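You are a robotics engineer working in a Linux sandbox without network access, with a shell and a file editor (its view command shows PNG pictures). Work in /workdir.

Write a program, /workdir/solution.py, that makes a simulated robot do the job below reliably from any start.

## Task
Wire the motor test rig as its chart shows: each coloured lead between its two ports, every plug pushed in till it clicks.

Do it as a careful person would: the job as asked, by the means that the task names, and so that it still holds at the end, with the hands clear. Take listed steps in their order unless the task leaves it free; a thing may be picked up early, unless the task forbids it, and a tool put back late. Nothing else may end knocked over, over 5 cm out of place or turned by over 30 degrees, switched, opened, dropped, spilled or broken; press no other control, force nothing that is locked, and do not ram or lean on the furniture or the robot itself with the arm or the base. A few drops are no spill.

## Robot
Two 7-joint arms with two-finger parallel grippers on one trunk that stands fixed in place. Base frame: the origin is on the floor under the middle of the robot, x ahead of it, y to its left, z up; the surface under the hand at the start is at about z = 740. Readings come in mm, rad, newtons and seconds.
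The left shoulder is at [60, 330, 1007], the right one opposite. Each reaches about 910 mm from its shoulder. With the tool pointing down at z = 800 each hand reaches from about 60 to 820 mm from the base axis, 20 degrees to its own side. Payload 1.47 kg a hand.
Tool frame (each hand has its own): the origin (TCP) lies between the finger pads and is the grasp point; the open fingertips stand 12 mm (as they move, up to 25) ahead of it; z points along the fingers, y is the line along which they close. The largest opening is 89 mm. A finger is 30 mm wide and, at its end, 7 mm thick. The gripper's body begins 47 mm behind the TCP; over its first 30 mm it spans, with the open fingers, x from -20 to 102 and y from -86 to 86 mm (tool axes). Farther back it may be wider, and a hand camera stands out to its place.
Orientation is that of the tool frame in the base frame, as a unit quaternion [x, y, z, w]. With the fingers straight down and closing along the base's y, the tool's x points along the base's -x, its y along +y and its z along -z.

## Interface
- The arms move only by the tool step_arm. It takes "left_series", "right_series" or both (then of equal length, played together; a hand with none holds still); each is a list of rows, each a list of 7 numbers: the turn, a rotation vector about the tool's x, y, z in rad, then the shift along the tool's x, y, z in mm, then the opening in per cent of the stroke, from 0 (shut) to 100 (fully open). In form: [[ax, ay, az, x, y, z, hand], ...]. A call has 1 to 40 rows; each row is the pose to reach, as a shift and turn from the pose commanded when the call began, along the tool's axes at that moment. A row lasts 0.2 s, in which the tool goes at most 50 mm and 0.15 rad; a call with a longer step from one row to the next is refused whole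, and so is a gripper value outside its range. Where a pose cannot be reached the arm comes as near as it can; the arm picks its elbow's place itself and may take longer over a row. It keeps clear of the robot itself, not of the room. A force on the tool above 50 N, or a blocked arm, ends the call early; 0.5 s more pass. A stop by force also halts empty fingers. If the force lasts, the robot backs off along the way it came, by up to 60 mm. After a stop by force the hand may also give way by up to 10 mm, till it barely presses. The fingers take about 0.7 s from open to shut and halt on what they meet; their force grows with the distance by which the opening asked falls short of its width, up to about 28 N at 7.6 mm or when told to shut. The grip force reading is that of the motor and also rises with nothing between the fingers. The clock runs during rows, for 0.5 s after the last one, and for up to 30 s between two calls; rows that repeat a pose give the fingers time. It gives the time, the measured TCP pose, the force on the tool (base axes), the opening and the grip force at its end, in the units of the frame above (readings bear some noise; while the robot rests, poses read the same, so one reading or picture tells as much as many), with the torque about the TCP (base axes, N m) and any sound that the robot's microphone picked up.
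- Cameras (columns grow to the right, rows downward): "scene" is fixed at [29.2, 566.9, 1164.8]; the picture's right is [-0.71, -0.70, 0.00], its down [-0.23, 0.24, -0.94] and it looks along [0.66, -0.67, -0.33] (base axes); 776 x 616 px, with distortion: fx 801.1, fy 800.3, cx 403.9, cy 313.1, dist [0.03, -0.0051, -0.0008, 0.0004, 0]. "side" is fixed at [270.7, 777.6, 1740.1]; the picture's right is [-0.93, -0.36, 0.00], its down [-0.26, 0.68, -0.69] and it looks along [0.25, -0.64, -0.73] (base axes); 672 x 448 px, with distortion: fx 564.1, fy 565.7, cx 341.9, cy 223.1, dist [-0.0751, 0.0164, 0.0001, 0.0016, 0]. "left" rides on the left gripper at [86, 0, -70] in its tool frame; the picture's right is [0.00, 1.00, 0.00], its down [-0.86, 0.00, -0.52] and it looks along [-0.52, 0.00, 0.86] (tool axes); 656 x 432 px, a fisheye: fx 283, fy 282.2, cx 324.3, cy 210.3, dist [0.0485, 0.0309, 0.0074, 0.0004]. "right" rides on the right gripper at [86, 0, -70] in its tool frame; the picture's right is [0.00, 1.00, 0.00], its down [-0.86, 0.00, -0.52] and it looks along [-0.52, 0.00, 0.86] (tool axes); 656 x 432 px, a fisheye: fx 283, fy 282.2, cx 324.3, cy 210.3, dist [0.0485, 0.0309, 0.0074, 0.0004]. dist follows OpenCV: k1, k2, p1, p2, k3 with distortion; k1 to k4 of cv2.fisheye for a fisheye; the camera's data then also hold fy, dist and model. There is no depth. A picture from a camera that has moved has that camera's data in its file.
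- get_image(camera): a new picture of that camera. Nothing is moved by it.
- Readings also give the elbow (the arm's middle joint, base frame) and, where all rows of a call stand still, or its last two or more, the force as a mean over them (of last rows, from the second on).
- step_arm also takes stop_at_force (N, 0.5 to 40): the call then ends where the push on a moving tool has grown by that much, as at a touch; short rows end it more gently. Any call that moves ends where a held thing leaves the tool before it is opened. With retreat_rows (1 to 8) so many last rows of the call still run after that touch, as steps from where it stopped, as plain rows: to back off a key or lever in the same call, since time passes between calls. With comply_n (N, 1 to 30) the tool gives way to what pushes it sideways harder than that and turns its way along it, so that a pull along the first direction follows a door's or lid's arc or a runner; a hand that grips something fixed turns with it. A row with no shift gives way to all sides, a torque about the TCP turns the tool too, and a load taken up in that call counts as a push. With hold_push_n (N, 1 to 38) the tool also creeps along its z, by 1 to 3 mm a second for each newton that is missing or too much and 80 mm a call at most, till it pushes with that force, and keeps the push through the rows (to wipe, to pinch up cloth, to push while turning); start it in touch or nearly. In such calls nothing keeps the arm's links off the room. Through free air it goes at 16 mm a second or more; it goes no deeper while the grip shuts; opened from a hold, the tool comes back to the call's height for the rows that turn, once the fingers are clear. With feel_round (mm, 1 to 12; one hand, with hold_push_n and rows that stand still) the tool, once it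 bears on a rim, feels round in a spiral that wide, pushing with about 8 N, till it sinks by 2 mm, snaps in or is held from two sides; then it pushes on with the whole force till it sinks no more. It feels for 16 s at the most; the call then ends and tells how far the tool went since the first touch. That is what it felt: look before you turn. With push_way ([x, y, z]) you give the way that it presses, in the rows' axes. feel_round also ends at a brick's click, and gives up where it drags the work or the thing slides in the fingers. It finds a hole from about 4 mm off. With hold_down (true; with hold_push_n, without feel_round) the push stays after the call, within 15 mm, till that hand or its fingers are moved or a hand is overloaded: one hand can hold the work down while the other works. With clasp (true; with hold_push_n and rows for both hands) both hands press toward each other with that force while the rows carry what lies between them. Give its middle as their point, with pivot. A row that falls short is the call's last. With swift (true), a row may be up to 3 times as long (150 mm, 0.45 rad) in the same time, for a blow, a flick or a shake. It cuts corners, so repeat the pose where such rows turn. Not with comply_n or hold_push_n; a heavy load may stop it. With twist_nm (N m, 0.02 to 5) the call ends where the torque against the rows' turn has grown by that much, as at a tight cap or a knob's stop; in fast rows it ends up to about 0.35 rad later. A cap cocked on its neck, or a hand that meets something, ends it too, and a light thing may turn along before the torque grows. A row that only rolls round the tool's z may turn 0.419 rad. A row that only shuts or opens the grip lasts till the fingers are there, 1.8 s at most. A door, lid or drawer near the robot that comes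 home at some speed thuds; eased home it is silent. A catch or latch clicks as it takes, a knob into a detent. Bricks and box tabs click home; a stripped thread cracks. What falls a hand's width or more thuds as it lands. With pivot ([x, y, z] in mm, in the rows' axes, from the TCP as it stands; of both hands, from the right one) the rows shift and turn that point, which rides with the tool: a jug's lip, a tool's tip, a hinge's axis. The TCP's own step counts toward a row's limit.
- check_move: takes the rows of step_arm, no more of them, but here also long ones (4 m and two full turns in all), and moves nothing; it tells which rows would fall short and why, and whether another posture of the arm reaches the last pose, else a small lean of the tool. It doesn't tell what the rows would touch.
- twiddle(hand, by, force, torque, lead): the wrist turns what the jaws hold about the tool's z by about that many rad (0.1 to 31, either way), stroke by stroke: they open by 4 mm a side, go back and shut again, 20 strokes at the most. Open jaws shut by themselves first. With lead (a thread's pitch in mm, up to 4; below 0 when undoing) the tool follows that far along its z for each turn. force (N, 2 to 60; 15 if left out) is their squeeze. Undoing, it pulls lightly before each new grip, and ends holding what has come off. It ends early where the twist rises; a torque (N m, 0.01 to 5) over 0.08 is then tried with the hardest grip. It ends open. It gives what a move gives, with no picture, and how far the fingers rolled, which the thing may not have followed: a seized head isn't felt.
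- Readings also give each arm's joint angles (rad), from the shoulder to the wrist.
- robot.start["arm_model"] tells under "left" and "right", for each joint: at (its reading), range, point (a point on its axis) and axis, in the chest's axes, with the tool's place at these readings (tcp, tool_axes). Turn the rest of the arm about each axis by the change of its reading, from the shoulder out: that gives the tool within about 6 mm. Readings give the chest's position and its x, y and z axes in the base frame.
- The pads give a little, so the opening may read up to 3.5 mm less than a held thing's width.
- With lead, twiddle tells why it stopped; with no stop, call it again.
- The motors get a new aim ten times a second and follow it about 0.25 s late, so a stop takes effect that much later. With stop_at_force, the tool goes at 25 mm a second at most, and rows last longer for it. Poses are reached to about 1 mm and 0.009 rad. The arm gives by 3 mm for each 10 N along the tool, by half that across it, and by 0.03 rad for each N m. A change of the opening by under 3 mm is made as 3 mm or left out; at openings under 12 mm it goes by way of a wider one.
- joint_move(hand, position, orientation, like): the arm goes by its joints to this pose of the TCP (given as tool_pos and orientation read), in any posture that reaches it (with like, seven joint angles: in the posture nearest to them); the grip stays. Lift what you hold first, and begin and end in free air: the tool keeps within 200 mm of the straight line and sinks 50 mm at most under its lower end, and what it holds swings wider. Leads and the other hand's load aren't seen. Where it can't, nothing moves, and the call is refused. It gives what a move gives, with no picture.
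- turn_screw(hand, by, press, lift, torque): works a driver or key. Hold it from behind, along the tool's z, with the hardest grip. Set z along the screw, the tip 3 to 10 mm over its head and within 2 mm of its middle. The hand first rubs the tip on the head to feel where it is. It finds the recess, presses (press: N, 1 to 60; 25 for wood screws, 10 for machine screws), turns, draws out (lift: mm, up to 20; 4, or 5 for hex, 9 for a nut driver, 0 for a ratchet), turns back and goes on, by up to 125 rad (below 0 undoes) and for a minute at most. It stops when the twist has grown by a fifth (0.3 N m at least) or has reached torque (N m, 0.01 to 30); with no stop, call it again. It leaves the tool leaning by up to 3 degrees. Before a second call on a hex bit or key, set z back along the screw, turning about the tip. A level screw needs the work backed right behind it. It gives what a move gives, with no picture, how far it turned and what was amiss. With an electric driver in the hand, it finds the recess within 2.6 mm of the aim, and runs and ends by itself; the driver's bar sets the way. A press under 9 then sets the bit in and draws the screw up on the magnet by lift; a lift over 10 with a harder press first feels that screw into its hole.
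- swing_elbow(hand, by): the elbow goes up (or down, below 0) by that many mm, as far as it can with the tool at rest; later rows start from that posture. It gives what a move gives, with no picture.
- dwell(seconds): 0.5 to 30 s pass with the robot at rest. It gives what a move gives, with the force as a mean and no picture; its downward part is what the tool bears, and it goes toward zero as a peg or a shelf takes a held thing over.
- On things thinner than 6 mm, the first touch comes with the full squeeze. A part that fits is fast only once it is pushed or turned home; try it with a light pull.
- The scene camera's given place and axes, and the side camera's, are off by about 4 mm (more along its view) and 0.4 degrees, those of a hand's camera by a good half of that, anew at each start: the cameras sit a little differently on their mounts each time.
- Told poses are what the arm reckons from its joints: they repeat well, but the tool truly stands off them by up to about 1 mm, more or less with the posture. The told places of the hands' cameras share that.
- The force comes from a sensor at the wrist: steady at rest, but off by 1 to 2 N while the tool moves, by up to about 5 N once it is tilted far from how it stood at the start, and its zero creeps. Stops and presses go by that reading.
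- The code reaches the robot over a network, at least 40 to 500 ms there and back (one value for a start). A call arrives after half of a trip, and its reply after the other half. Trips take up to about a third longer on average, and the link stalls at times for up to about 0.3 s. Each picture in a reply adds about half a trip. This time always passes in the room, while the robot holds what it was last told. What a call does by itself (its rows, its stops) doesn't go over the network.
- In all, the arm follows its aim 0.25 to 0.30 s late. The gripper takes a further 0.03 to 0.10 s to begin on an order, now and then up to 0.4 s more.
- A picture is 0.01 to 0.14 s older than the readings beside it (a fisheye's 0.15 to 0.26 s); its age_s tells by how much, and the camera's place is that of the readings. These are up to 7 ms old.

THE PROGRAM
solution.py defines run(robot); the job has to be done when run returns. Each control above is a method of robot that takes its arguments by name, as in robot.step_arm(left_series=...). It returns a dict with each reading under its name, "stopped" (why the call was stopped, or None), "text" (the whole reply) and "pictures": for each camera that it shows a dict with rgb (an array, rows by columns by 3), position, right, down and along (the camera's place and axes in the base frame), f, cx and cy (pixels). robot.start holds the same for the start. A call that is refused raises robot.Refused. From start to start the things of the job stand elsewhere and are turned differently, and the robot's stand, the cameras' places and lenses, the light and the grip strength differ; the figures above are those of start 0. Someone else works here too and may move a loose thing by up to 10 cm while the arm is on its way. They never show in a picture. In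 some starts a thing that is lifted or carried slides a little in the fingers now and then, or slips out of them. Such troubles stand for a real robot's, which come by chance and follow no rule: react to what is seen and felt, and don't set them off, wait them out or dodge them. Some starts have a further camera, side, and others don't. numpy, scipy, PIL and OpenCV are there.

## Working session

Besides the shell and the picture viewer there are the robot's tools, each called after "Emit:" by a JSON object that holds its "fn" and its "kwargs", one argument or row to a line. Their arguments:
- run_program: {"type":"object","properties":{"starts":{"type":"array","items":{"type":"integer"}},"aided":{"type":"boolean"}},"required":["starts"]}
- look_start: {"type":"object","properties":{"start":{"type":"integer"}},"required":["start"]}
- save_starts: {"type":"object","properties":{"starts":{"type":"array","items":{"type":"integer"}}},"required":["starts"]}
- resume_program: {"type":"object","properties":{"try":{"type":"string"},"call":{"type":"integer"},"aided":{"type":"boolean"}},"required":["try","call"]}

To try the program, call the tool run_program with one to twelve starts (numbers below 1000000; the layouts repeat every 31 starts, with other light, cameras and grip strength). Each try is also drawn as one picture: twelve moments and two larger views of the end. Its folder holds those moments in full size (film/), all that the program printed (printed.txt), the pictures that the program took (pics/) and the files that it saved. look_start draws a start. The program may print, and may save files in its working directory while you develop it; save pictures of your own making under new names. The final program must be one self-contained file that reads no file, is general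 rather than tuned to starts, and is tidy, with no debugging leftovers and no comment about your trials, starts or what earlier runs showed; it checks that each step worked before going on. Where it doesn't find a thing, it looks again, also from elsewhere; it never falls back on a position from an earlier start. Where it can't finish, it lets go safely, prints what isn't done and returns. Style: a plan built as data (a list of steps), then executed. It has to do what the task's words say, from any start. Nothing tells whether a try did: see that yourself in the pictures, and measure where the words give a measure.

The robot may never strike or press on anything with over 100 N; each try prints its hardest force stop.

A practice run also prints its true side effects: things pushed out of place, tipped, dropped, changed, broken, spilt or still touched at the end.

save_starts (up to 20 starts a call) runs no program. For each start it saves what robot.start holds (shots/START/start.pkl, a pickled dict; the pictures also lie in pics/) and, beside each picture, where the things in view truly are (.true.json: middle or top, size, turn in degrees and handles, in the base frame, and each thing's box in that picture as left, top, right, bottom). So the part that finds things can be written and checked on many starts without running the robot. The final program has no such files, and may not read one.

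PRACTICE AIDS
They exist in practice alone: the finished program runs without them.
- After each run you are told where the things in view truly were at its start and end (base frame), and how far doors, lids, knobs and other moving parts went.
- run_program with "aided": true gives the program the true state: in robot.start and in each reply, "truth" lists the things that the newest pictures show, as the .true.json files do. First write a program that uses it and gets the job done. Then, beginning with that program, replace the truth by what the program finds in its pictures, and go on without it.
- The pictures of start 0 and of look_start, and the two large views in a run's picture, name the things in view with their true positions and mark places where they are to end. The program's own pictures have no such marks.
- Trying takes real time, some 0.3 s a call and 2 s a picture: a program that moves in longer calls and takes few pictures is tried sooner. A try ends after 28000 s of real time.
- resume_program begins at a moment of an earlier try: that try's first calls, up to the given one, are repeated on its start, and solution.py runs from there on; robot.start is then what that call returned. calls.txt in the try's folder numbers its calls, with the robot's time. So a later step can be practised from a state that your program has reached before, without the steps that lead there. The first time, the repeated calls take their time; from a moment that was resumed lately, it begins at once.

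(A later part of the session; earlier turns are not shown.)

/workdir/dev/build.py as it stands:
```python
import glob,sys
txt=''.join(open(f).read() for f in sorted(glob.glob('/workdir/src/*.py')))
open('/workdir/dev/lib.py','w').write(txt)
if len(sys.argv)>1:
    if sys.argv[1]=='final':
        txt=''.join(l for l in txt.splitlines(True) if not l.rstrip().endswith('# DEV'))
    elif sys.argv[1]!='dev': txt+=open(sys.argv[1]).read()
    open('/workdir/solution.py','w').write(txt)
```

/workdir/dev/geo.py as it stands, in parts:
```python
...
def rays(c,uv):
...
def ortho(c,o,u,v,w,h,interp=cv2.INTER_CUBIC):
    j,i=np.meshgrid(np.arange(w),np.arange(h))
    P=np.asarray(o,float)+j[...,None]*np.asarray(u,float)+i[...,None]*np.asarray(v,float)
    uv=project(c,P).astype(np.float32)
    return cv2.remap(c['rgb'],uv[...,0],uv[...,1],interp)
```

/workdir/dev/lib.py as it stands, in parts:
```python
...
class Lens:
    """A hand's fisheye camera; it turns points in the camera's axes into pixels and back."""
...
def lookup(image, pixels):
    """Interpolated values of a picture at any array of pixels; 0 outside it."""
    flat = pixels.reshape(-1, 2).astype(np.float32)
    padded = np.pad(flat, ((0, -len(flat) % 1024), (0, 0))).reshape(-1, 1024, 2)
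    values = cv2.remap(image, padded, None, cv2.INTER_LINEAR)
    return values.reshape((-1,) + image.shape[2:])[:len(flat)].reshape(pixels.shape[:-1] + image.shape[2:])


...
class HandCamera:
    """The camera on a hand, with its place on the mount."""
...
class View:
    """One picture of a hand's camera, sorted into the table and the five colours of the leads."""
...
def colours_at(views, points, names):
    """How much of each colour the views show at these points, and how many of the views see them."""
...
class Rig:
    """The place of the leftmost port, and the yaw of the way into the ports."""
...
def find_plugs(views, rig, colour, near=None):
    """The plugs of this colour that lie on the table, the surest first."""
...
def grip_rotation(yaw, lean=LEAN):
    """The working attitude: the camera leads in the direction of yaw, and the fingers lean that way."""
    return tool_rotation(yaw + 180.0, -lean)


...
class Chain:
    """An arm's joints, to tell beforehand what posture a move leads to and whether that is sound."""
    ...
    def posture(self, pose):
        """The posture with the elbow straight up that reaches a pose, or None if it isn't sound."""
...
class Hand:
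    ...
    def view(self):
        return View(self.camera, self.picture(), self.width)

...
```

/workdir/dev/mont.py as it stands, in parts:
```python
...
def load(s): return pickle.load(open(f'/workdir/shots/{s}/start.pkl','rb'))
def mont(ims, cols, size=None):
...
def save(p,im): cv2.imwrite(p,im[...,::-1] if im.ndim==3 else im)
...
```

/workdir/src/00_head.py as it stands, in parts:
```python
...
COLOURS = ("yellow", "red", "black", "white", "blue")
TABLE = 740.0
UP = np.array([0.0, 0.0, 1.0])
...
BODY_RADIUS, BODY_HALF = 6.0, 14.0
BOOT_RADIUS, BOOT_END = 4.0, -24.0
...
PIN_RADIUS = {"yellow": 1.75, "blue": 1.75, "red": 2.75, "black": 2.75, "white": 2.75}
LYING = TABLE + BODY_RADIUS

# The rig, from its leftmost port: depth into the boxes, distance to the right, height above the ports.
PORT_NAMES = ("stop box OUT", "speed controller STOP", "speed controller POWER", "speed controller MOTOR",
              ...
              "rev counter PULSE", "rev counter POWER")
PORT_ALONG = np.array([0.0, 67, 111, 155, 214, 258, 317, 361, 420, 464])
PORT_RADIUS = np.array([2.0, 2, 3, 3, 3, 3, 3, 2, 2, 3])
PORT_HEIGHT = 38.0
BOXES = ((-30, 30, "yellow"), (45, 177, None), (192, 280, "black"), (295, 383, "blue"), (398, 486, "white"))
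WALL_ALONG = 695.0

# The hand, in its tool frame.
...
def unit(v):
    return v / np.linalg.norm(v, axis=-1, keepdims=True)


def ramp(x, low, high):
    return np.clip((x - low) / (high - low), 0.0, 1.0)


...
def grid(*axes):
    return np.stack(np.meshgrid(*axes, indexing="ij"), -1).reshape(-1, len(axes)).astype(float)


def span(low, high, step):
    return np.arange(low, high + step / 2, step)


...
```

```bash
cd /workdir; grep -v "^    t.*gap[0-9]*  $" runs/007_start0/printed.txt | cut -c1-260 | head -70
```

```text
Rig(origin=array([706.55, 203.46, 778.  ]), yaw=np.float64(0.18343943817089048))
[ 87.81   0.36 -73.26]
  holes [0.8  0.75 0.8  0.69 0.72 0.74 0.73 0.51 0.27 0.23] Rig(origin=array([705.02, 206.21, 777.14]), yaw=np.float64(0.0829283737844772))
[ 87.99   0.08 -67.08]
  holes [0.08 0.13 0.57 0.55 0.45 0.42 0.61 0.23 0.52 0.78] Rig(origin=array([704.88, 206.4 , 775.94]), yaw=np.float64(-0.15940816124369495))
['yellow plug at (604, 123, 746), yaw -4 m0.51', 'yellow plug at (599, 67, 746), yaw -4 m0.54']
['red plug at (598, 228, 746), yaw -4 m0.46', 'red plug at (593, 172, 746), yaw -4 m0.52']
['black plug at (548, -42, 746), yaw -0 m0.61', 'black plug at (546, -98, 746), yaw -2 m0.59']
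['white plug at (641, -8, 746), yaw 5 m0.59', 'white plug at (645, -64, 746), yaw 5 m0.61']
['blue plug at (536, -144, 746), yaw 18 m0.57', 'blue plug at (553, -198, 746), yaw 17 m0.55']
== blue 8 0
['blue plug at (553, -199, 746), yaw 17 m0.72'] [([539.0, -143.0, 746.0], 17.0, 90, [740.0, 752.0]), ([555.0, -196.0, 746.0], 17.0, 90, [740.0, 752.0])]
    t56 r [ 545.8 -200.8  767.3] y-163 w22.0 F[ 0.1 -0.3  0.5] q[0.13 0.05] gap62 stopped in row 6 (right hand): the force on the tool changed by as much as was a 
[([539.0, -143.0, 746.0], 17.0, 90, [740.0, 752.0]), ([555.0, -197.0, 746.0], 17.0, 90, [740.0, 752.0])]
[ 662.21 -213.48  799.2 ] [([540.0, -131.0, 746.0], 66.0, 90, [739.0, 753.0]), ([672.0, -212.0, 778.0], 0.0, 90, [772.0, 785.0])]
    t71 r [ 687.3 -212.5  799. ] y180 w12.3 F[-1.6 -0.3 -0.3] q[0.07 0.25] gap69 stopped in row 16 (right hand): it sank and bears again, or is held from two sid {'the right tool went since the first touch': [9.9, 0.3, 0.1], 'heard': 'snap'}
[-179.98   -0.34 -173.46]
[([540.0, -131.0, 746.0], 66.0, 90, [739.0, 753.0]), ([693.0, -212.0, 778.0], 0.0, 90, [772.0, 784.0])]
[([540.0, -131.0, 746.0], 66.0, 90, [739.0, 753.0]), ([693.0, -212.0, 778.0], 0.0, 90, [772.0, 784.0])]
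== blue 7 1
['blue plug at (540, -134, 746), yaw 66 m0.77'] [([540.0, -131.0, 746.0], 66.0, 90, [739.0, 753.0]), ([693.0, -212.0, 778.0], 0.0, 90, [772.0, 784.0])]
    t90 r [ 537.2 -141.1  767. ] y-114 w22.0 F[ 0.  -0.2  0.2] q[ 0.26 -0.88] gap67 stopped in row 6 (right hand): the force on the tool changed by as much as was a 
[([541.0, -131.0, 746.0], 66.0, 90, [739.0, 753.0]), ([693.0, -212.0, 778.0], 0.0, 90, [772.0, 784.0])]
[ 662.37 -154.48  799.1 ] [([672.0, -153.0, 778.0], 0.0, 90, [771.0, 785.0]), ([693.0, -212.0, 778.0], 0.0, 90, [772.0, 784.0])]
    t106 r [ 689.8 -155.1  799.2] y180 w12.0 F[-0.9 -0.2  0. ] q[0.   0.29] gap106 stopped in row 16 (right hand): it sank and bears again, or is held from two sid {'the right tool went since the first touch': [13.4, 0.5, 0.4], 'heard': 'snap'}
[-180.      1.26  179.66]
[([693.0, -155.0, 778.0], 0.0, 90, [771.0, 785.0]), ([693.0, -212.0, 778.0], 0.0, 90, [772.0, 784.0])]
[([693.0, -155.0, 778.0], 0.0, 90, [771.0, 785.0]), ([693.0, -212.0, 778.0], 0.0, 90, [772.0, 784.0])]
== white 9 2
['white plug at (646, -65, 746), yaw 4 m0.74'] [([641.0, -7.0, 746.0], 4.0, 90, [740.0, 752.0]), ([645.0, -63.0, 746.0], 4.0, 90, [740.0, 752.0])]
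[([641.0, -7.0, 746.0], 4.0, 90, [740.0, 752.0]), ([645.0, -64.0, 746.0], 4.0, 90, [740.0, 753.0])]
[ 666.59 -257.5   799.2 ] [([639.0, -5.0, 746.0], 42.0, 90, [740.0, 753.0]), ([673.0, -257.0, 778.0], 0.0, 90, [772.0, 785.0])]
[-179.78    0.13 -171.17]
[([639.0, -4.0, 746.0], 43.0, 90, [740.0, 753.0]), ([687.0, -256.0, 777.0], 0.0, 93, [769.0, 784.0])]
[([639.0, -4.0, 746.0], 43.0, 90, [740.0, 753.0]), ([687.0, -256.0, 777.0], 0.0, 93, [769.0, 784.0])]
== white 5 0
['white plug at (638, -5, 746), yaw 44 m0.70'] [([639.0, -4.0, 746.0], 43.0, 90, [740.0, 753.0]), ([687.0, -256.0, 777.0], 0.0, 93, [769.0, 784.0])]
    t160 l [632.6 -10.1 767.8] y-136 w22.0 F[0.1 0.2 0.2] q[-0.17  1.4 ] gap999 stopped in row 6 (left hand): the force on the tool changed by as much as was as 
[([638.0, -4.0, 746.0], 44.0, 90, [739.0, 753.0]), ([687.0, -256.0, 777.0], 0.0, 93, [769.0, 784.0])]
[668.39 -51.84 799.9 ] [([677.0, -52.0, 778.0], 0.0, 90, [771.0, 785.0]), ([687.0, -256.0, 777.0], 0.0, 93, [769.0, 784.0])]
    t174 l [683.7 -51.6 799.6] y180 w12.3 F[-0.8 -0.4  0.4] q[0.02 0.61] gap999 stopped in row 16 (left hand): it sank and bears again, or is held from two side {'the left tool went since the first touch': [6.9, 0.3, 0.1], 'heard': 'snap'}
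[ 179.67   -0.25 -171.98]
[([691.0, -52.0, 778.0], 0.0, 90, [771.0, 785.0]), ([687.0, -256.0, 777.0], -1.0, 93, [770.0, 784.0])]
[([691.0, -52.0, 778.0], 0.0, 90, [771.0, 785.0]), ([687.0, -255.0, 777.0], -1.0, 93, [770.0, 784.0])]
== yellow 0 1
['yellow plug at (603, 123, 746), yaw -4 m0.75'] [([606.0, 124.0, 746.0], -5.0, 90, [740.0, 752.0]), ([601.0, 68.0, 746.0], -5.0, 90, [740.0, 752.0])]
    t192 l [595.7 123.4 767.7] y176 w22.0 F[ 0.4 -0.2  0.3] q[-0.01  0.39] gap999 stopped in row 6 (left hand): the force on the tool changed by as much as was as 
[([605.0, 123.0, 746.0], -4.0, 90, [740.0, 752.0]), ([601.0, 68.0, 746.0], -5.0, 90, [740.0, 752.0])]
[663.52 206.15 799.8 ] [([673.0, 206.0, 778.0], 0.0, 90, [772.0, 784.0]), ([606.0, 67.0, 746.0], -42.0, 90, [740.0, 753.0])]
    t206 l [690.5 205.2 799.9] y-180 w12.3 F[-3.1  0.   2.2] q[-0.01  0.2 ] gap999 stopped in row 16 (left hand): it sank and bears again, or is held from two side {'the left tool went since the first touch': [15.5, -0.4, 0.6], 'heard': 'snap'}
[-179.89   -0.69 -180.  ]
[([693.0, 205.0, 778.0], 0.0, 90, [771.0, 785.0]), ([606.0, 67.0, 746.0], -42.0, 90, [740.0, 753.0])]
[([693.0, 205.0, 778.0], 0.0, 90, [771.0, 785.0]), ([606.0, 67.0, 746.0], -42.0, 90, [740.0, 753.0])]
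== yellow 1 2
['yellow plug at (603, 68, 746), yaw -42 m0.76'] [([693.0, 205.0, 778.0], 0.0, 90, [771.0, 785.0]), ([606.0, 67.0, 746.0], -42.0, 90, [740.0, 753.0])]
    t224 l [597.9  72.5 767.7] y139 w22.0 F[-0.2 -0.3  0. ] q[ 0.19 -0.23] gap999 stopped in row 6 (left hand): the force on the tool changed by as much as was as 
[([693.0, 205.0, 778.0], 0.0, 90, [771.0, 785.0]), ([604.0, 66.0, 746.0], -41.0, 91, [739.0, 754.0])]
[663.62 139.15 799.7 ] [([693.0, 205.0, 778.0], 0.0, 90, [771.0, 785.0]), ([673.0, 139.0, 779.0], 0.0, 91, [771.0, 787.0])]
    t238 l [684.3 138.8 799.2] y180 w12.0 F[-18.1   1.6   4.4] q[0.   0.37] gap999  {'heard': 'snap'}
[ 179.79   -0.25 -170.71]
[([693.0, 205.0, 778.0], 0.0, 90, [771.0, 785.0]), ([693.0, 138.0, 778.0], 0.0, 90, [771.0, 785.0])]
[([693.0, 205.0, 778.0], 0.0, 90, [771.0, 785.0]), ([693.0, 138.0, 778.0], 0.0, 90, [771.0, 785.0])]
```

View /workdir/runs/007_start0/film.png

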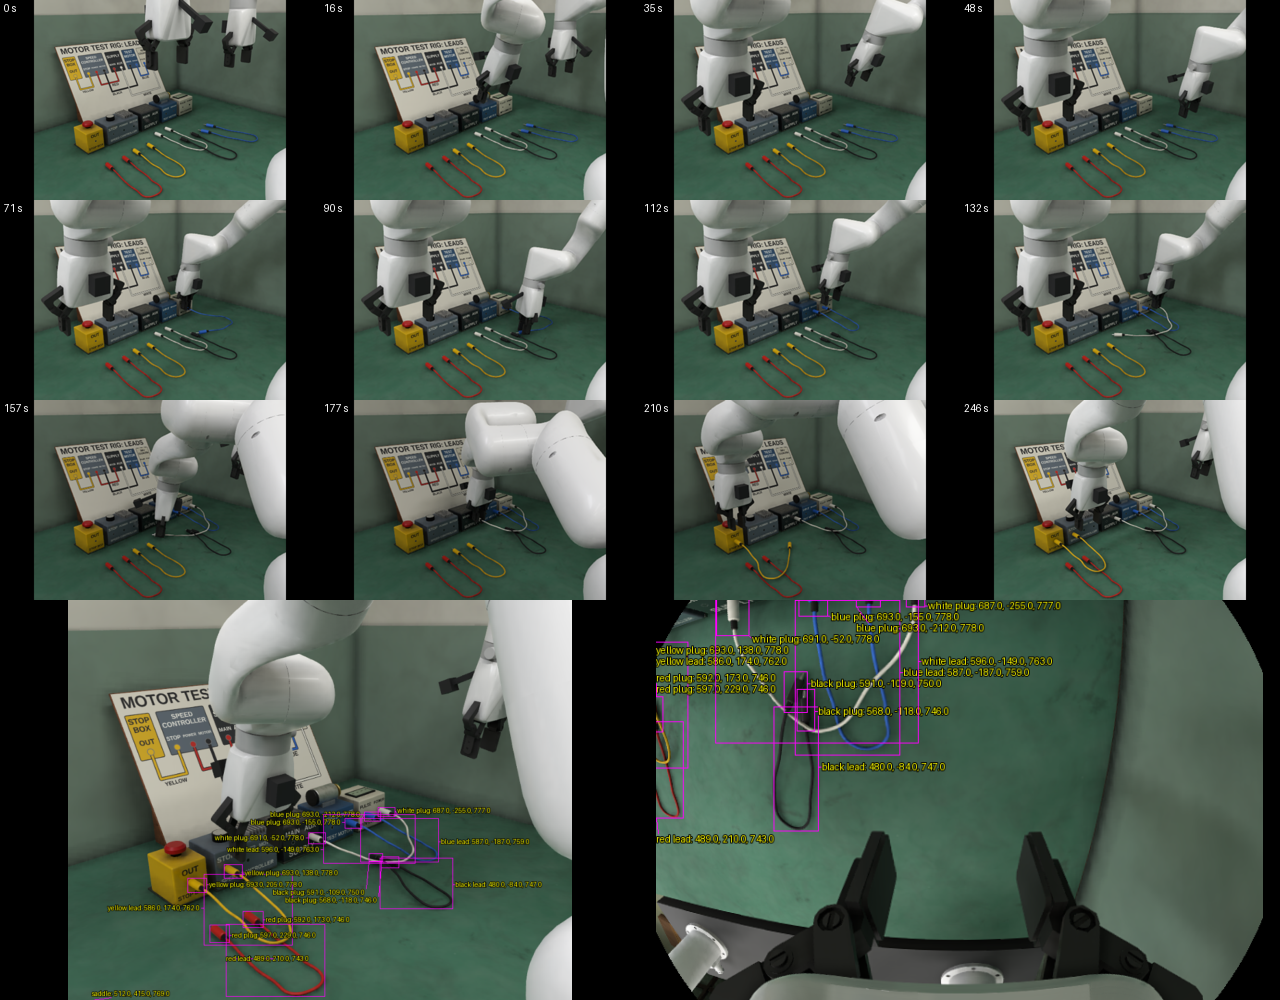

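```bash
cd /workdir; ls runs/007_start0/pics | grep png | tr '\n' ' '; python - <<'E'
import sys; sys.path.insert(0,'dev')
from mont import *
D=pickle.load(open('runs/007_start0/shots.pkl','rb'))
L=D['left'][3]; R=D['right'][3]
print(len(L),len(R))
ims=[L[2][0]['rgb'][::-1,::-1],R[2][0]['rgb'][::-1,::-1],L[3][0]['rgb'],L[5][0]['rgb'],L[6][0]['rgb'],L[7][0]['rgb'],L[8][0]['rgb'],L[9][0]['rgb']]
save('view/s.png',mont(ims,2))
E
```

```text
000_left.png 000_right.png 000_scene.png 000_side.png 004_left.png 006_left.png 009_left.png 011_left.png 014_left.png 018_right.png 021_right.png 023_right.png 026_right.png 028_right.png 034_right.png 041_right.png 045_right.png 048_right.png 053_right.png 056_right.png 064_right.png 068_right.png 071_right.png 076_right.png 079_right.png 087_right.png 091_right.png 093_right.png 098_right.png 103_left.png 110_left.png 114_left.png 116_left.png 121_left.png 124_left.png 131_left.png 135_left.png 137_left.png 142_left.png 145_left.png 152_left.png 155_left.png 158_left.png 162_left.png 20 20
```

View /workdir/view/s.png

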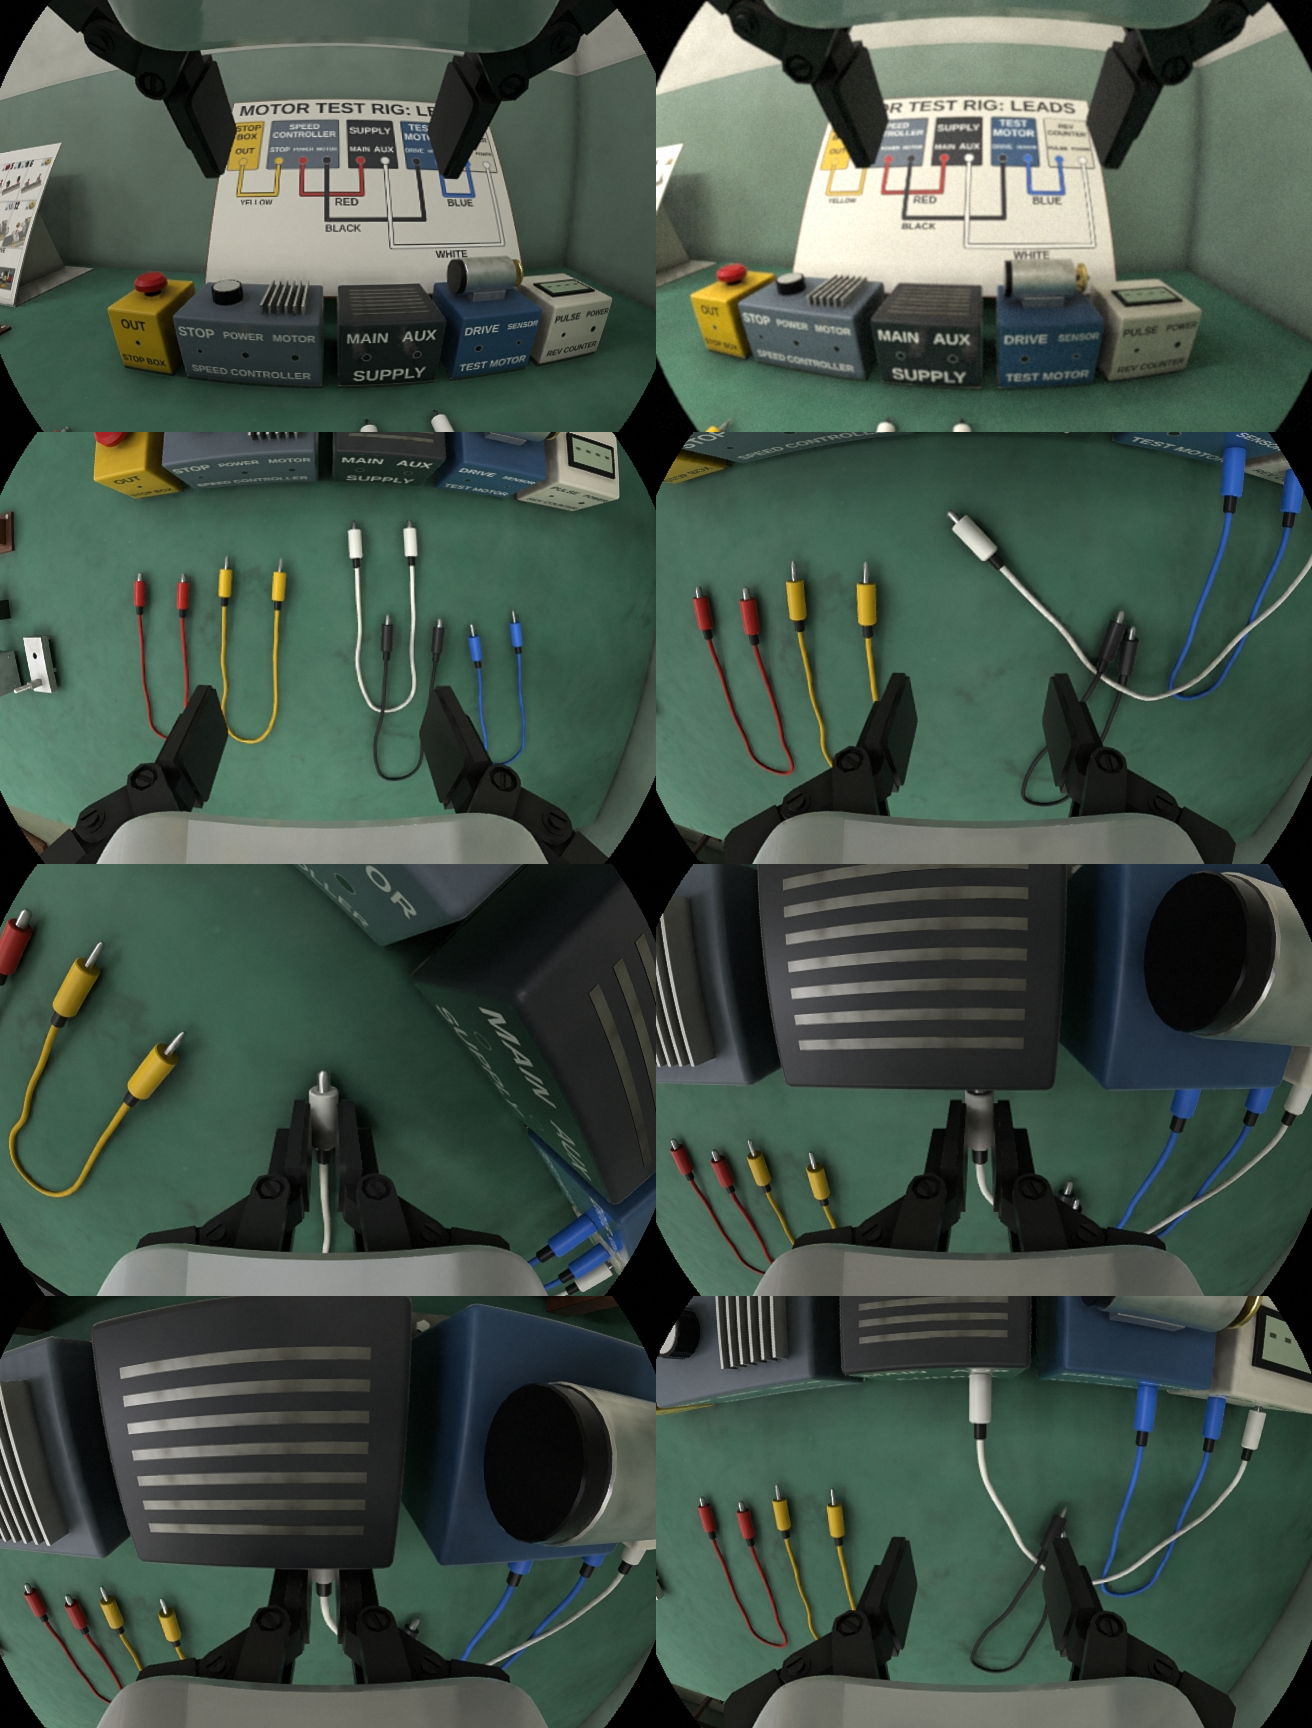

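```bash
cd /workdir; cat > dev/b1.py <<'E'
import sys; sys.path.insert(0,'dev')
from lib import *
from mont import *
import geo
np.set_printoptions(precision=1,suppress=True,linewidth=170)
# reach
for s in range(0,34,1):
    d=load(s); out=[]
    for side in ('left','right'):
        ch=Chain(d,side)
        ys=[y for y in range(-400,400,10) if ch.posture((np.array([690.,y,799]),grip_rotation(0))) is not None]
        ys2=[y for y in range(-400,400,10) if ch.posture((np.array([590.,y,768]),grip_rotation(0))) is not None]
        out.append((min(ys),max(ys),min(ys2),max(ys2)))
    if s<8 or s%4==0: print(s,d['chest position'],out)
D=pickle.load(open('runs/007_start0/shots.pkl','rb'))
# triangulate chart points
cl,cr=D['left'][3][2][0],D['right'][3][2][0]
def tri(a,b):
    ra=geo.rays(cl,np.array([655-a[0],431-a[1]],float)); rb=geo.rays(cr,np.array([655-(b[0]-656),431-b[1]],float))
    A=np.array([ra,-rb]).T; t=np.linalg.lstsq(A,np.array(cr['position'])-cl['position'],rcond=None)[0]
    return (cl['position']+ra*t[0]+cr['position']+rb*t[1])/2
for a,b in (((241,196),(828,195)),((302,194),(884,193)),((326,219),(905,218)),((424,219),(1004,218)),((385,160),(969,158)),((389,247),(968,247)),((503,244),(1095,245)),((303,160),(888,159)),((486,165),(1083,161))): print(tri(a,b))
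E
python dev/b1.py
```

```text
0 [-0.1, -0.0, 1007.1] [(-70, 390, -180, 390), (-400, 70, -400, 180)]
1 [0.0, 0.0, 1006.9] [(-70, 390, -180, 390), (-400, 70, -400, 190)]
2 [0.2, -0.1, 1007.1] [(-70, 390, -190, 390), (-400, 70, -400, 190)]
3 [-0.2, -0.0, 1007.0] [(-70, 390, -180, 390), (-400, 70, -400, 180)]
4 [-0.1, 0.1, 1006.9] [(-70, 390, -190, 390), (-400, 70, -400, 180)]
5 [-0.1, -0.1, 1006.9] [(-70, 390, -180, 390), (-400, 70, -400, 180)]
6 [0.1, -0.0, 1006.9] [(-70, 390, -190, 390), (-400, 70, -400, 190)]
7 [-0.0, 0.0, 1006.9] [(-70, 390, -190, 390), (-400, 70, -400, 180)]
8 [-0.0, -0.2, 1007.0] [(-70, 390, -190, 390), (-400, 70, -400, 180)]
12 [0.1, -0.0, 1007.0] [(-70, 390, -190, 390), (-400, 70, -400, 190)]
16 [0.0, -0.3, 1006.9] [(-70, 390, -190, 390), (-400, 70, -400, 180)]
20 [-0.1, -0.1, 1006.9] [(-70, 390, -190, 390), (-400, 70, -400, 180)]
24 [-0.1, 0.0, 1006.9] [(-70, 390, -180, 390), (-400, 70, -400, 180)]
28 [-0.1, -0.2, 1007.0] [(-70, 390, -180, 390), (-400, 70, -400, 180)]
32 [0.2, 0.1, 1006.9] [(-70, 390, -190, 390), (-400, 70, -400, 190)]
[867.4 137.6 897.1]
[882.1  58.8 897. ]
[871.6  27.2 864.7]
[ 869.7 -102.9  865. ]
[910.7 -55.9 942.6]
[868.7 -56.3 826.8]
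[ 862.3 -226.1  829.7]
[903.2  58.9 942.9]
[ 925.6 -224.5  941.7]
```

```bash
cd /workdir; cat > dev/b2.py <<'E'
import sys; sys.path.insert(0,'dev')
from lib import *
from mont import *
import geo
D=pickle.load(open('runs/007_start0/shots.pkl','rb'))
ims=[]
up=np.array([np.sin(np.radians(20)),0,np.cos(np.radians(20))])
for c in (D['left'][3][2][0],D['right'][3][2][0]):
    im=geo.ortho(c,np.array([895,205,915.])+up*110,[0,-0.7,0],-up*0.7,680,300)
    for a in range(0,480,20): cv2.line(im,(int(a/0.7),0),(int(a/0.7),8 if a%100 else 16),(255,0,0),1)
    cv2.line(im,(0,157),(20,157),(255,0,0),1)
    ims.append(im)
shift={9:-50,22:-50,27:-50,30:-50,11:-100,16:-100}
for s in (1,2,9,11,16,22):
    c=load(s)['pictures']['scene']
    im=geo.ortho(c,np.array([895,205+shift.get(s,0),915.])+up*110,[0,-0.7,0],-up*0.7,680,300)
    cv2.line(im,(0,157),(20,157),(255,0,0),1)
    ims.append(im)
save('view/s.png',mont(ims,2))
E
python dev/b2.py
```

```text
(no output)
```

View /workdir/view/s.png

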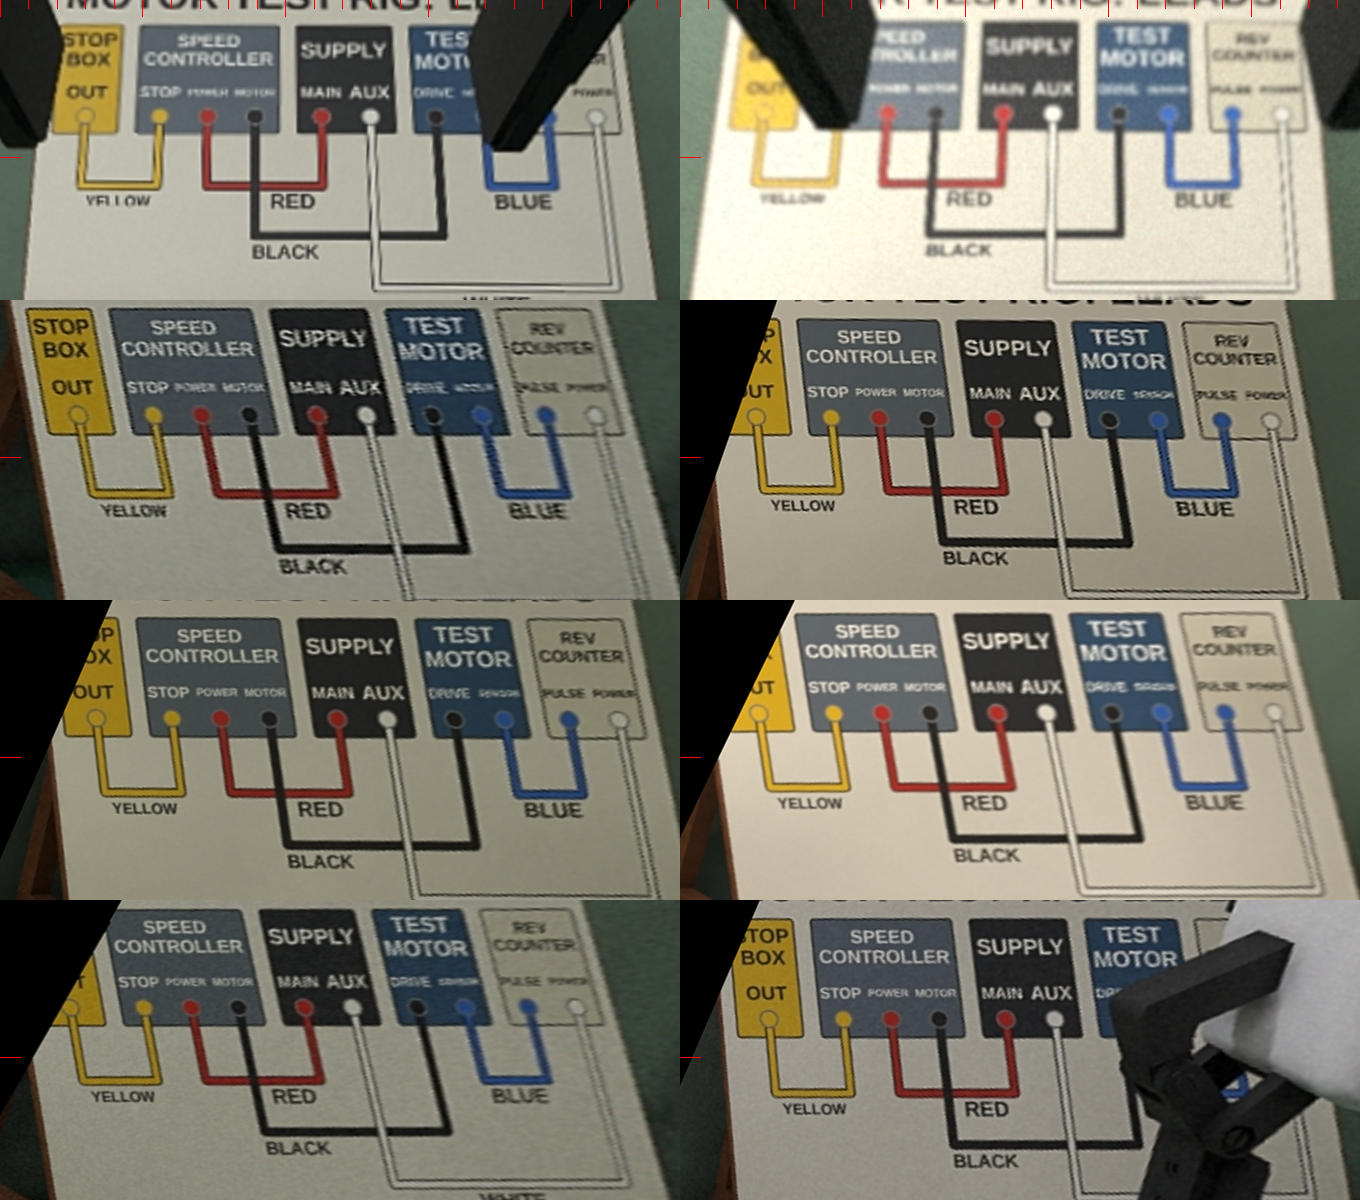

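```bash
cd /workdir; python - <<'E'
s=open('src/00_head.py').read()
s=s.replace("PORT_ALONG = np.array([0.0, 67, 111, 155, 214, 258, 317, 361, 420, 464])","PORT_ALONG = np.array([0.0, 67, 111, 155, 213, 257, 315, 359, 417, 461])")
s=s.replace('''BOXES = ((-30, 30, "yellow"), (45, 177, None), (192, 280, "black"), (295, 383, "blue"), (398, 486, "white"))
WALL_ALONG = 695.0
''','''BOXES = ((-30, 30, "yellow"), (45, 177, None), (191, 279, "black"), (293, 381, "blue"), (395, 483, "white"))
WALL_ALONG = 695.0
# What stands up there, as (front, left end, right end, top): boxes, stop button, knob and fins, motor, chart.
SOLIDS = ((-2, -34, 487, 30), (6, -26, 26, 57), (6, 50, 180, 50), (4, 290, 392, 77), (90, 0, 480, 350))

# The chart: where its lines leave the drawn boxes, how far it leans back, and what its inks take from the paper.
CHART_DEPTH, CHART_HEIGHT, CHART_LEAN = 190.0, 137.0, 28.0
INKS = {"yellow": (0.1, 0.3, 0.95), "red": (0.25, 0.68, 0.68), "blue": (0.8, 0.55, 0.15), "black": (0.58, 0.58, 0.58)}
''')
s=s.replace('''LYING = TABLE + BODY_RADIUS
''','''LYING = TABLE + BODY_RADIUS
CORD_RADIUS, CORD_LENGTH = 2.0, 370.0
''')
open('src/00_head.py','w').write(s)
s=open('src/20_rig.py').read()
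s=s.rstrip('\n')+'''


def chart_inks(view, rig):
    """What the line from each port of the chart takes from the paper's colour, and whether the view sees it."""
    us, vs, lean = span(-20, 500, 1), span(-50, 50, 2), np.radians(CHART_LEAN)
    v, u = np.meshgrid(vs, us, indexing="ij")
    pixels = view.pixels(rig.point(CHART_DEPTH + v * np.sin(lean), u, CHART_HEIGHT + v * np.cos(lean)))
    board = ndimage.uniform_filter(lookup(view.rgb, pixels), (9, 3, 1))
    seen = ndimage.minimum_filter(lookup(view.seen, pixels), (9, 27)) > 0.99
    paper = np.minimum(np.roll(board, 12, axis=1), np.roll(board, -12, axis=1))
    seen &= paper.min(-1) > 0.6 * np.percentile(board.min(-1), 80)
    ink = (1.0 - board / np.maximum(paper, 1.0)) * seen[..., None]
    fits = grid(span(15, 100, 1), span(0.74, 0.83, 0.004))
    columns = np.round(fits[:, :1] + fits[:, 1:] * PORT_ALONG - us[0]).astype(int)
    score = np.clip(ink.max(-1), 0.0, 1.0)[:, columns].sum(-1)
    row, fit = np.unravel_index(score.argmax(), score.shape)
    print("  chart", vs[row], fits[fit], score.max().round(2))  # DEV
    return ink[row, columns[fit]], seen[row, columns[fit]] & (score.max() > 2.0)


def read_chart(views, rig):
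    """The two ports of each colour, or None if the views leave a doubt."""
    readings = [chart_inks(view, rig) for view in views]
    colours = []
    for port in range(len(PORT_ALONG)):
        inks = [ink[port] for ink, seen in readings if seen[port]]
        if not inks:
            return None
        ink = np.mean(inks, axis=0)
        print("  ink", ink.round(2))  # DEV
        colours.append("white" if ink.max() < 0.27 else max(INKS, key=lambda name: ink @ unit(np.array(INKS[name]))))
    chart = {colour: tuple(port for port, name in enumerate(colours) if name == colour) for colour in COLOURS}
    return chart if all(len(ports) == 2 for ports in chart.values()) else None


'''
open('src/20_rig.py','w').write(s)
E
cat > src/35_cord.py <<'E'
# ---------------------------------------------------------------- cords
def trace_cord(views, plug, length):
    """Points 4 mm apart on the middle line of the cord that leaves a plug, as far as it can be followed."""
    turns = np.radians(span(-24, 24, 6))
    paths, bearings, scores = plug.point(BOOT_END)[None, None], np.radians([plug.yaw + 180.0]), np.zeros(1)
    for count in range(1, int(length / 4) + 1):
        bearings = (bearings[:, None] + turns).ravel()
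        forward = np.stack([np.cos(bearings), np.sin(bearings), 0 * bearings], -1)
        points = np.repeat(paths[:, -1], len(turns), axis=0) + 4.0 * forward
        points[:, 2] = max(TABLE + CORD_RADIUS, LYING - 0.5 * count)
        samples = points[:, None] + np.cross(UP, forward)[:, None] * np.array([-1.5, 0.0, 1.5])[:, None]
        shown = colours_at(views, samples, [plug.colour])[0][plug.colour].mean(1)
        scores = (scores[:, None] - 2.0 * turns ** 2).ravel() + shown
        order = np.argsort(-scores)
        cells = np.round(np.c_[points[order, :2] / 1.5, bearings[order] / 0.15])
        keep = order[np.sort(np.unique(cells, axis=0, return_index=True)[1])[:150]]
        paths = np.concatenate([paths[keep // len(turns)], points[keep, None]], axis=1)
        bearings, scores = bearings[keep], scores[keep]
    shown = colours_at(views, paths[0], [plug.colour])[0][plug.colour]
    path = paths[0, :np.argmax(np.cumsum(shown - 0.2)) + 1]
    path[1:-1] = (path[:-2] + 2 * path[1:-1] + path[2:]) / 4
    return path


def distances(points, others):
    return np.linalg.norm(points[:, None, :2] - others[:, :2], axis=-1)


def hanging_loop(rig, ports):
    """Where a lead will roughly hang once it is plugged in."""
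    first, last = PORT_ALONG[list(ports)]
    turn = np.radians(span(0, 180, 3))
    depth = 0.45 * np.sqrt(max(CORD_LENGTH ** 2 - (last - first) ** 2, 0.0))
    return rig.point(BOOT_END - BODY_HALF - depth * np.sin(turn), (first + last - (last - first) * np.cos(turn)) / 2, 0 * turn)


def best_order(views, rig, chart, plugs):
    """The order of the leads in which the fewest are dragged along, hemmed in or covered by those before them."""
    bodies, lines, shown = {}, {}, {}
    for colour in COLOURS:
        bodies[colour] = [plug.point(span(-20, 14, 4)) for plug in plugs[colour]]
        cords = [trace_cord(views, plug, CORD_LENGTH / 2) for plug in plugs[colour]]
        lines[colour] = np.vstack(bodies[colour] + cords + [np.full((1, 3), 1e4 * (1 + len(lines)))])
        values = colours_at(views, lines[colour], [colour])[0][colour]
        shown[colour] = values / max(np.median(values), 0.1)
    harm = {}
    for first, later in itertools.permutations(COLOURS, 2):
        gaps = distances(lines[first], lines[later])
        crossings = np.argwhere((gaps < 3.0) & (gaps == ndimage.minimum_filter(gaps, 7)))
        beneath = any(shown[first][one] < shown[later][other] for one, other in crossings)
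        hemmed_in = sum(distances(body, lines[later]).min() < 19.0 for body in bodies[first])
        covered = sum(ramp(distances(body, hanging_loop(rig, chart[first])).min(), 30.0, 12.0) for body in bodies[later])
        harm[first, later] = 3.0 * beneath + hemmed_in + covered
        if harm[first, later] > 0.5: print("  harm", first, later, beneath, hemmed_in, round(covered, 1))  # DEV
    return min(itertools.permutations(COLOURS), key=lambda order: sum(map(harm.get, itertools.combinations(order, 2))))


def side_room(view, line, skin):
    """How far the table is bare on both sides of each point of a line, whose own thing is skin thick."""
    sideways = np.cross(UP, unit(np.gradient(line * (1, 1, 0), axis=0)))
    offsets = span(skin + 2.5, 30, 1)
    rooms = []
    for sign in (1, -1):
        pixels = view.pixels(line[:, None] + sign * sideways[:, None] * offsets[:, None])
        taken = (lookup(view.maps["thing"], pixels) > 0.55) | (lookup(view.seen, pixels) < 0.5)
        rooms.append(np.where(taken.any(1), offsets[taken.argmax(1)], offsets[-1]))
    return np.minimum(*rooms)


def open_ground(view, own, points):
    """How far these points are from anything that the view shows but the own lead, a line of (point, radius)."""
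    low = points.reshape(-1, 3)[:, :2].min(0) - 40.0
    xs, ys = (span(first, last + 40.0, 1.5) for first, last in zip(low, points.reshape(-1, 3)[:, :2].max(0)))
    pixels = view.pixels(grid(xs, ys, [LYING]))
    taken = (lookup(view.maps["thing"], pixels) > 0.55).reshape(len(xs), len(ys)).astype(np.uint8)
    for point, radius in own:
        cv2.circle(taken, tuple(np.round((point[1::-1] - low[::-1]) / 1.5).astype(int).tolist()), int(radius / 1.5 + 0.5), 0, -1)
    taken = cv2.morphologyEx(taken, cv2.MORPH_OPEN, np.ones((2, 2), np.uint8))
    gaps = 1.5 * cv2.distanceTransform(1 - taken, cv2.DIST_L2, 3)
    return lookup(np.minimum(gaps, 40.0), (points[..., 1::-1] - low[::-1]) / 1.5)


E
python dev/build.py
cat > dev/sh.py <<'E'
import sys; sys.path.insert(0,'/workdir/dev')
from lib import *
from mont import *
import geo
np.set_printoptions(precision=2,suppress=True,linewidth=170)
def views(run):
    f=glob.glob(f'/workdir/runs/{run}*/shots.pkl')[0]
    D=pickle.load(open(f,'rb')); out={}
    for side,(axes,told,place,shots) in D.items():
        cam=HandCamera.__new__(HandCamera); cam.axes,cam.told,cam.place=axes,told,place
        if shots: cam.lens=Lens(shots[0][0])
        out[side]=Lazy(cam,shots)
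    return out['left'],out['right']
class Lazy:
    def __init__(s,cam,shots): s.cam,s.shots=cam,shots
    def __len__(s): return len(s.shots)
    def __getitem__(s,k):
        if isinstance(k,slice): return [s[i] for i in range(*k.indices(len(s)))]
        v=View(s.cam,s.shots[k][0],s.shots[k][1]); v.truth=s.shots[k][2]; v.width=s.shots[k][1]; return v
def draw(v,pts,col=(255,0,255),im=None,r=1):
    im=v.rgb.astype(np.uint8).copy() if im is None else im
    for p in v.pixels(np.asarray(pts)): cv2.circle(im,(int(round(p[0])),int(round(p[1]))),r,col,-1)
    return im
E
cat > dev/b3.py <<'E'
from sh import *
L,R=views('007')
rig=Rig(np.array([705,205,778.]),0.)
chart=read_chart([L[2],R[2]],rig); print(chart)
V=L[3:5]+R[3:5]
t=time.time()
plugs={c:find_plugs(V,rig,c)[:2] for c in COLOURS}; print(time.time()-t)
print(best_order(V,rig,chart,plugs),time.time()-t)
ims=[]
for v in (V[0],V[2]):
    im=None
    for c in COLOURS:
        for p in plugs[c]: im=draw(v,trace_cord(V,p,185),im=im,r=0)
    ims.append(im)
for v,c in ((L[5],'black'),(L[9],'black')):
    im=None
    for p in find_plugs([v],rig,c):
        cord=trace_cord([v],p,160)
        print(p, side_room(v,p.point(span(-20,13,3)),6).min(), side_room(v,cord,2))
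        im=draw(v,cord,im=im,r=0); im=draw(v,p.point(span(-24,24,4)),(0,255,255),im,0)
    ims.append(im)
save('/workdir/view/s.png',mont(ims,2))
E
cd dev; python b3.py
```

```text
  chart -14.0 [54.   0.8] 4.75
  chart -4.0 [55.   0.8] 4.7
  ink [0.08 0.18 0.44]
  ink [0.04 0.15 0.48]
  ink [0.21 0.57 0.57]
  ink [0.64 0.62 0.61]
  ink [0.2 0.6 0.6]
  ink [-0.03 -0.04 -0.06]
  ink [0.72 0.72 0.72]
  ink [0.61 0.47 0.17]
  ink [0.58 0.46 0.19]
  ink [0.08 0.08 0.06]
{'yellow': (0, 1), 'red': (2, 4), 'black': (3, 6), 'white': (5, 9), 'blue': (7, 8)}
1.6865806579589844
  harm yellow red False 0 0.6
  harm red yellow False 0 0.7
  harm red white False 0 1.0
  harm white black True 0 1.0
  harm white blue False 0 2.0
('yellow', 'black', 'blue', 'white', 'red') 2.685401678085327
black plug at (572, -101, 746), yaw -11 m0.55 8.5 [ 4.5  4.5  6.5 12.5  9.5  5.5  4.5  4.5  4.5  4.5  4.5  4.5  4.5  4.5  4.5  4.5  4.5  4.5  4.5  4.5  4.5  4.5  4.5  4.5  6.5  9.5 11.5 12.5 11.5 10.5 10.5  9.5  7.5
  6.5  5.5  4.5  4.5  4.5]
black plug at (534, -496, 746), yaw -45 m1.00 8.5 [4.5 4.5 4.5 4.5 4.5 4.5 4.5 4.5 4.5 4.5 4.5 4.5 4.5 4.5 4.5 4.5 4.5 4.5 4.5 4.5 4.5 4.5 4.5 4.5 4.5 4.5 4.5 4.5 4.5 4.5 4.5 4.5 4.5 4.5 4.5 4.5 4.5 4.5 4.5 4.5 4.5]
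black plug at (318, -492, 746), yaw -162 m1.00 8.5 [4.5 4.5 4.5 4.5 4.5 4.5 4.5 4.5 4.5 4.5 4.5 4.5 4.5 4.5 4.5 4.5 4.5 4.5 4.5 4.5 4.5 4.5 4.5 4.5 4.5 4.5 4.5 4.5 4.5 4.5 4.5 4.5 4.5 4.5 4.5 4.5 4.5 4.5 4.5 4.5 4.5]
black plug at (589, -111, 746), yaw -18 m0.73 8.5 [ 4.5  4.5  4.5  4.5  5.5  7.5  8.5  9.5 11.5 15.5 18.5 20.5 24.5 27.5 29.5 29.5 29.5 29.5 29.5 29.5 29.5 29.5 29.5 29.5 29.5 29.5 29.5 29.5 29.5 29.5 29.5 29.5 29.5
 29.5 29.5 29.5 29.5 29.5 29.5]
```

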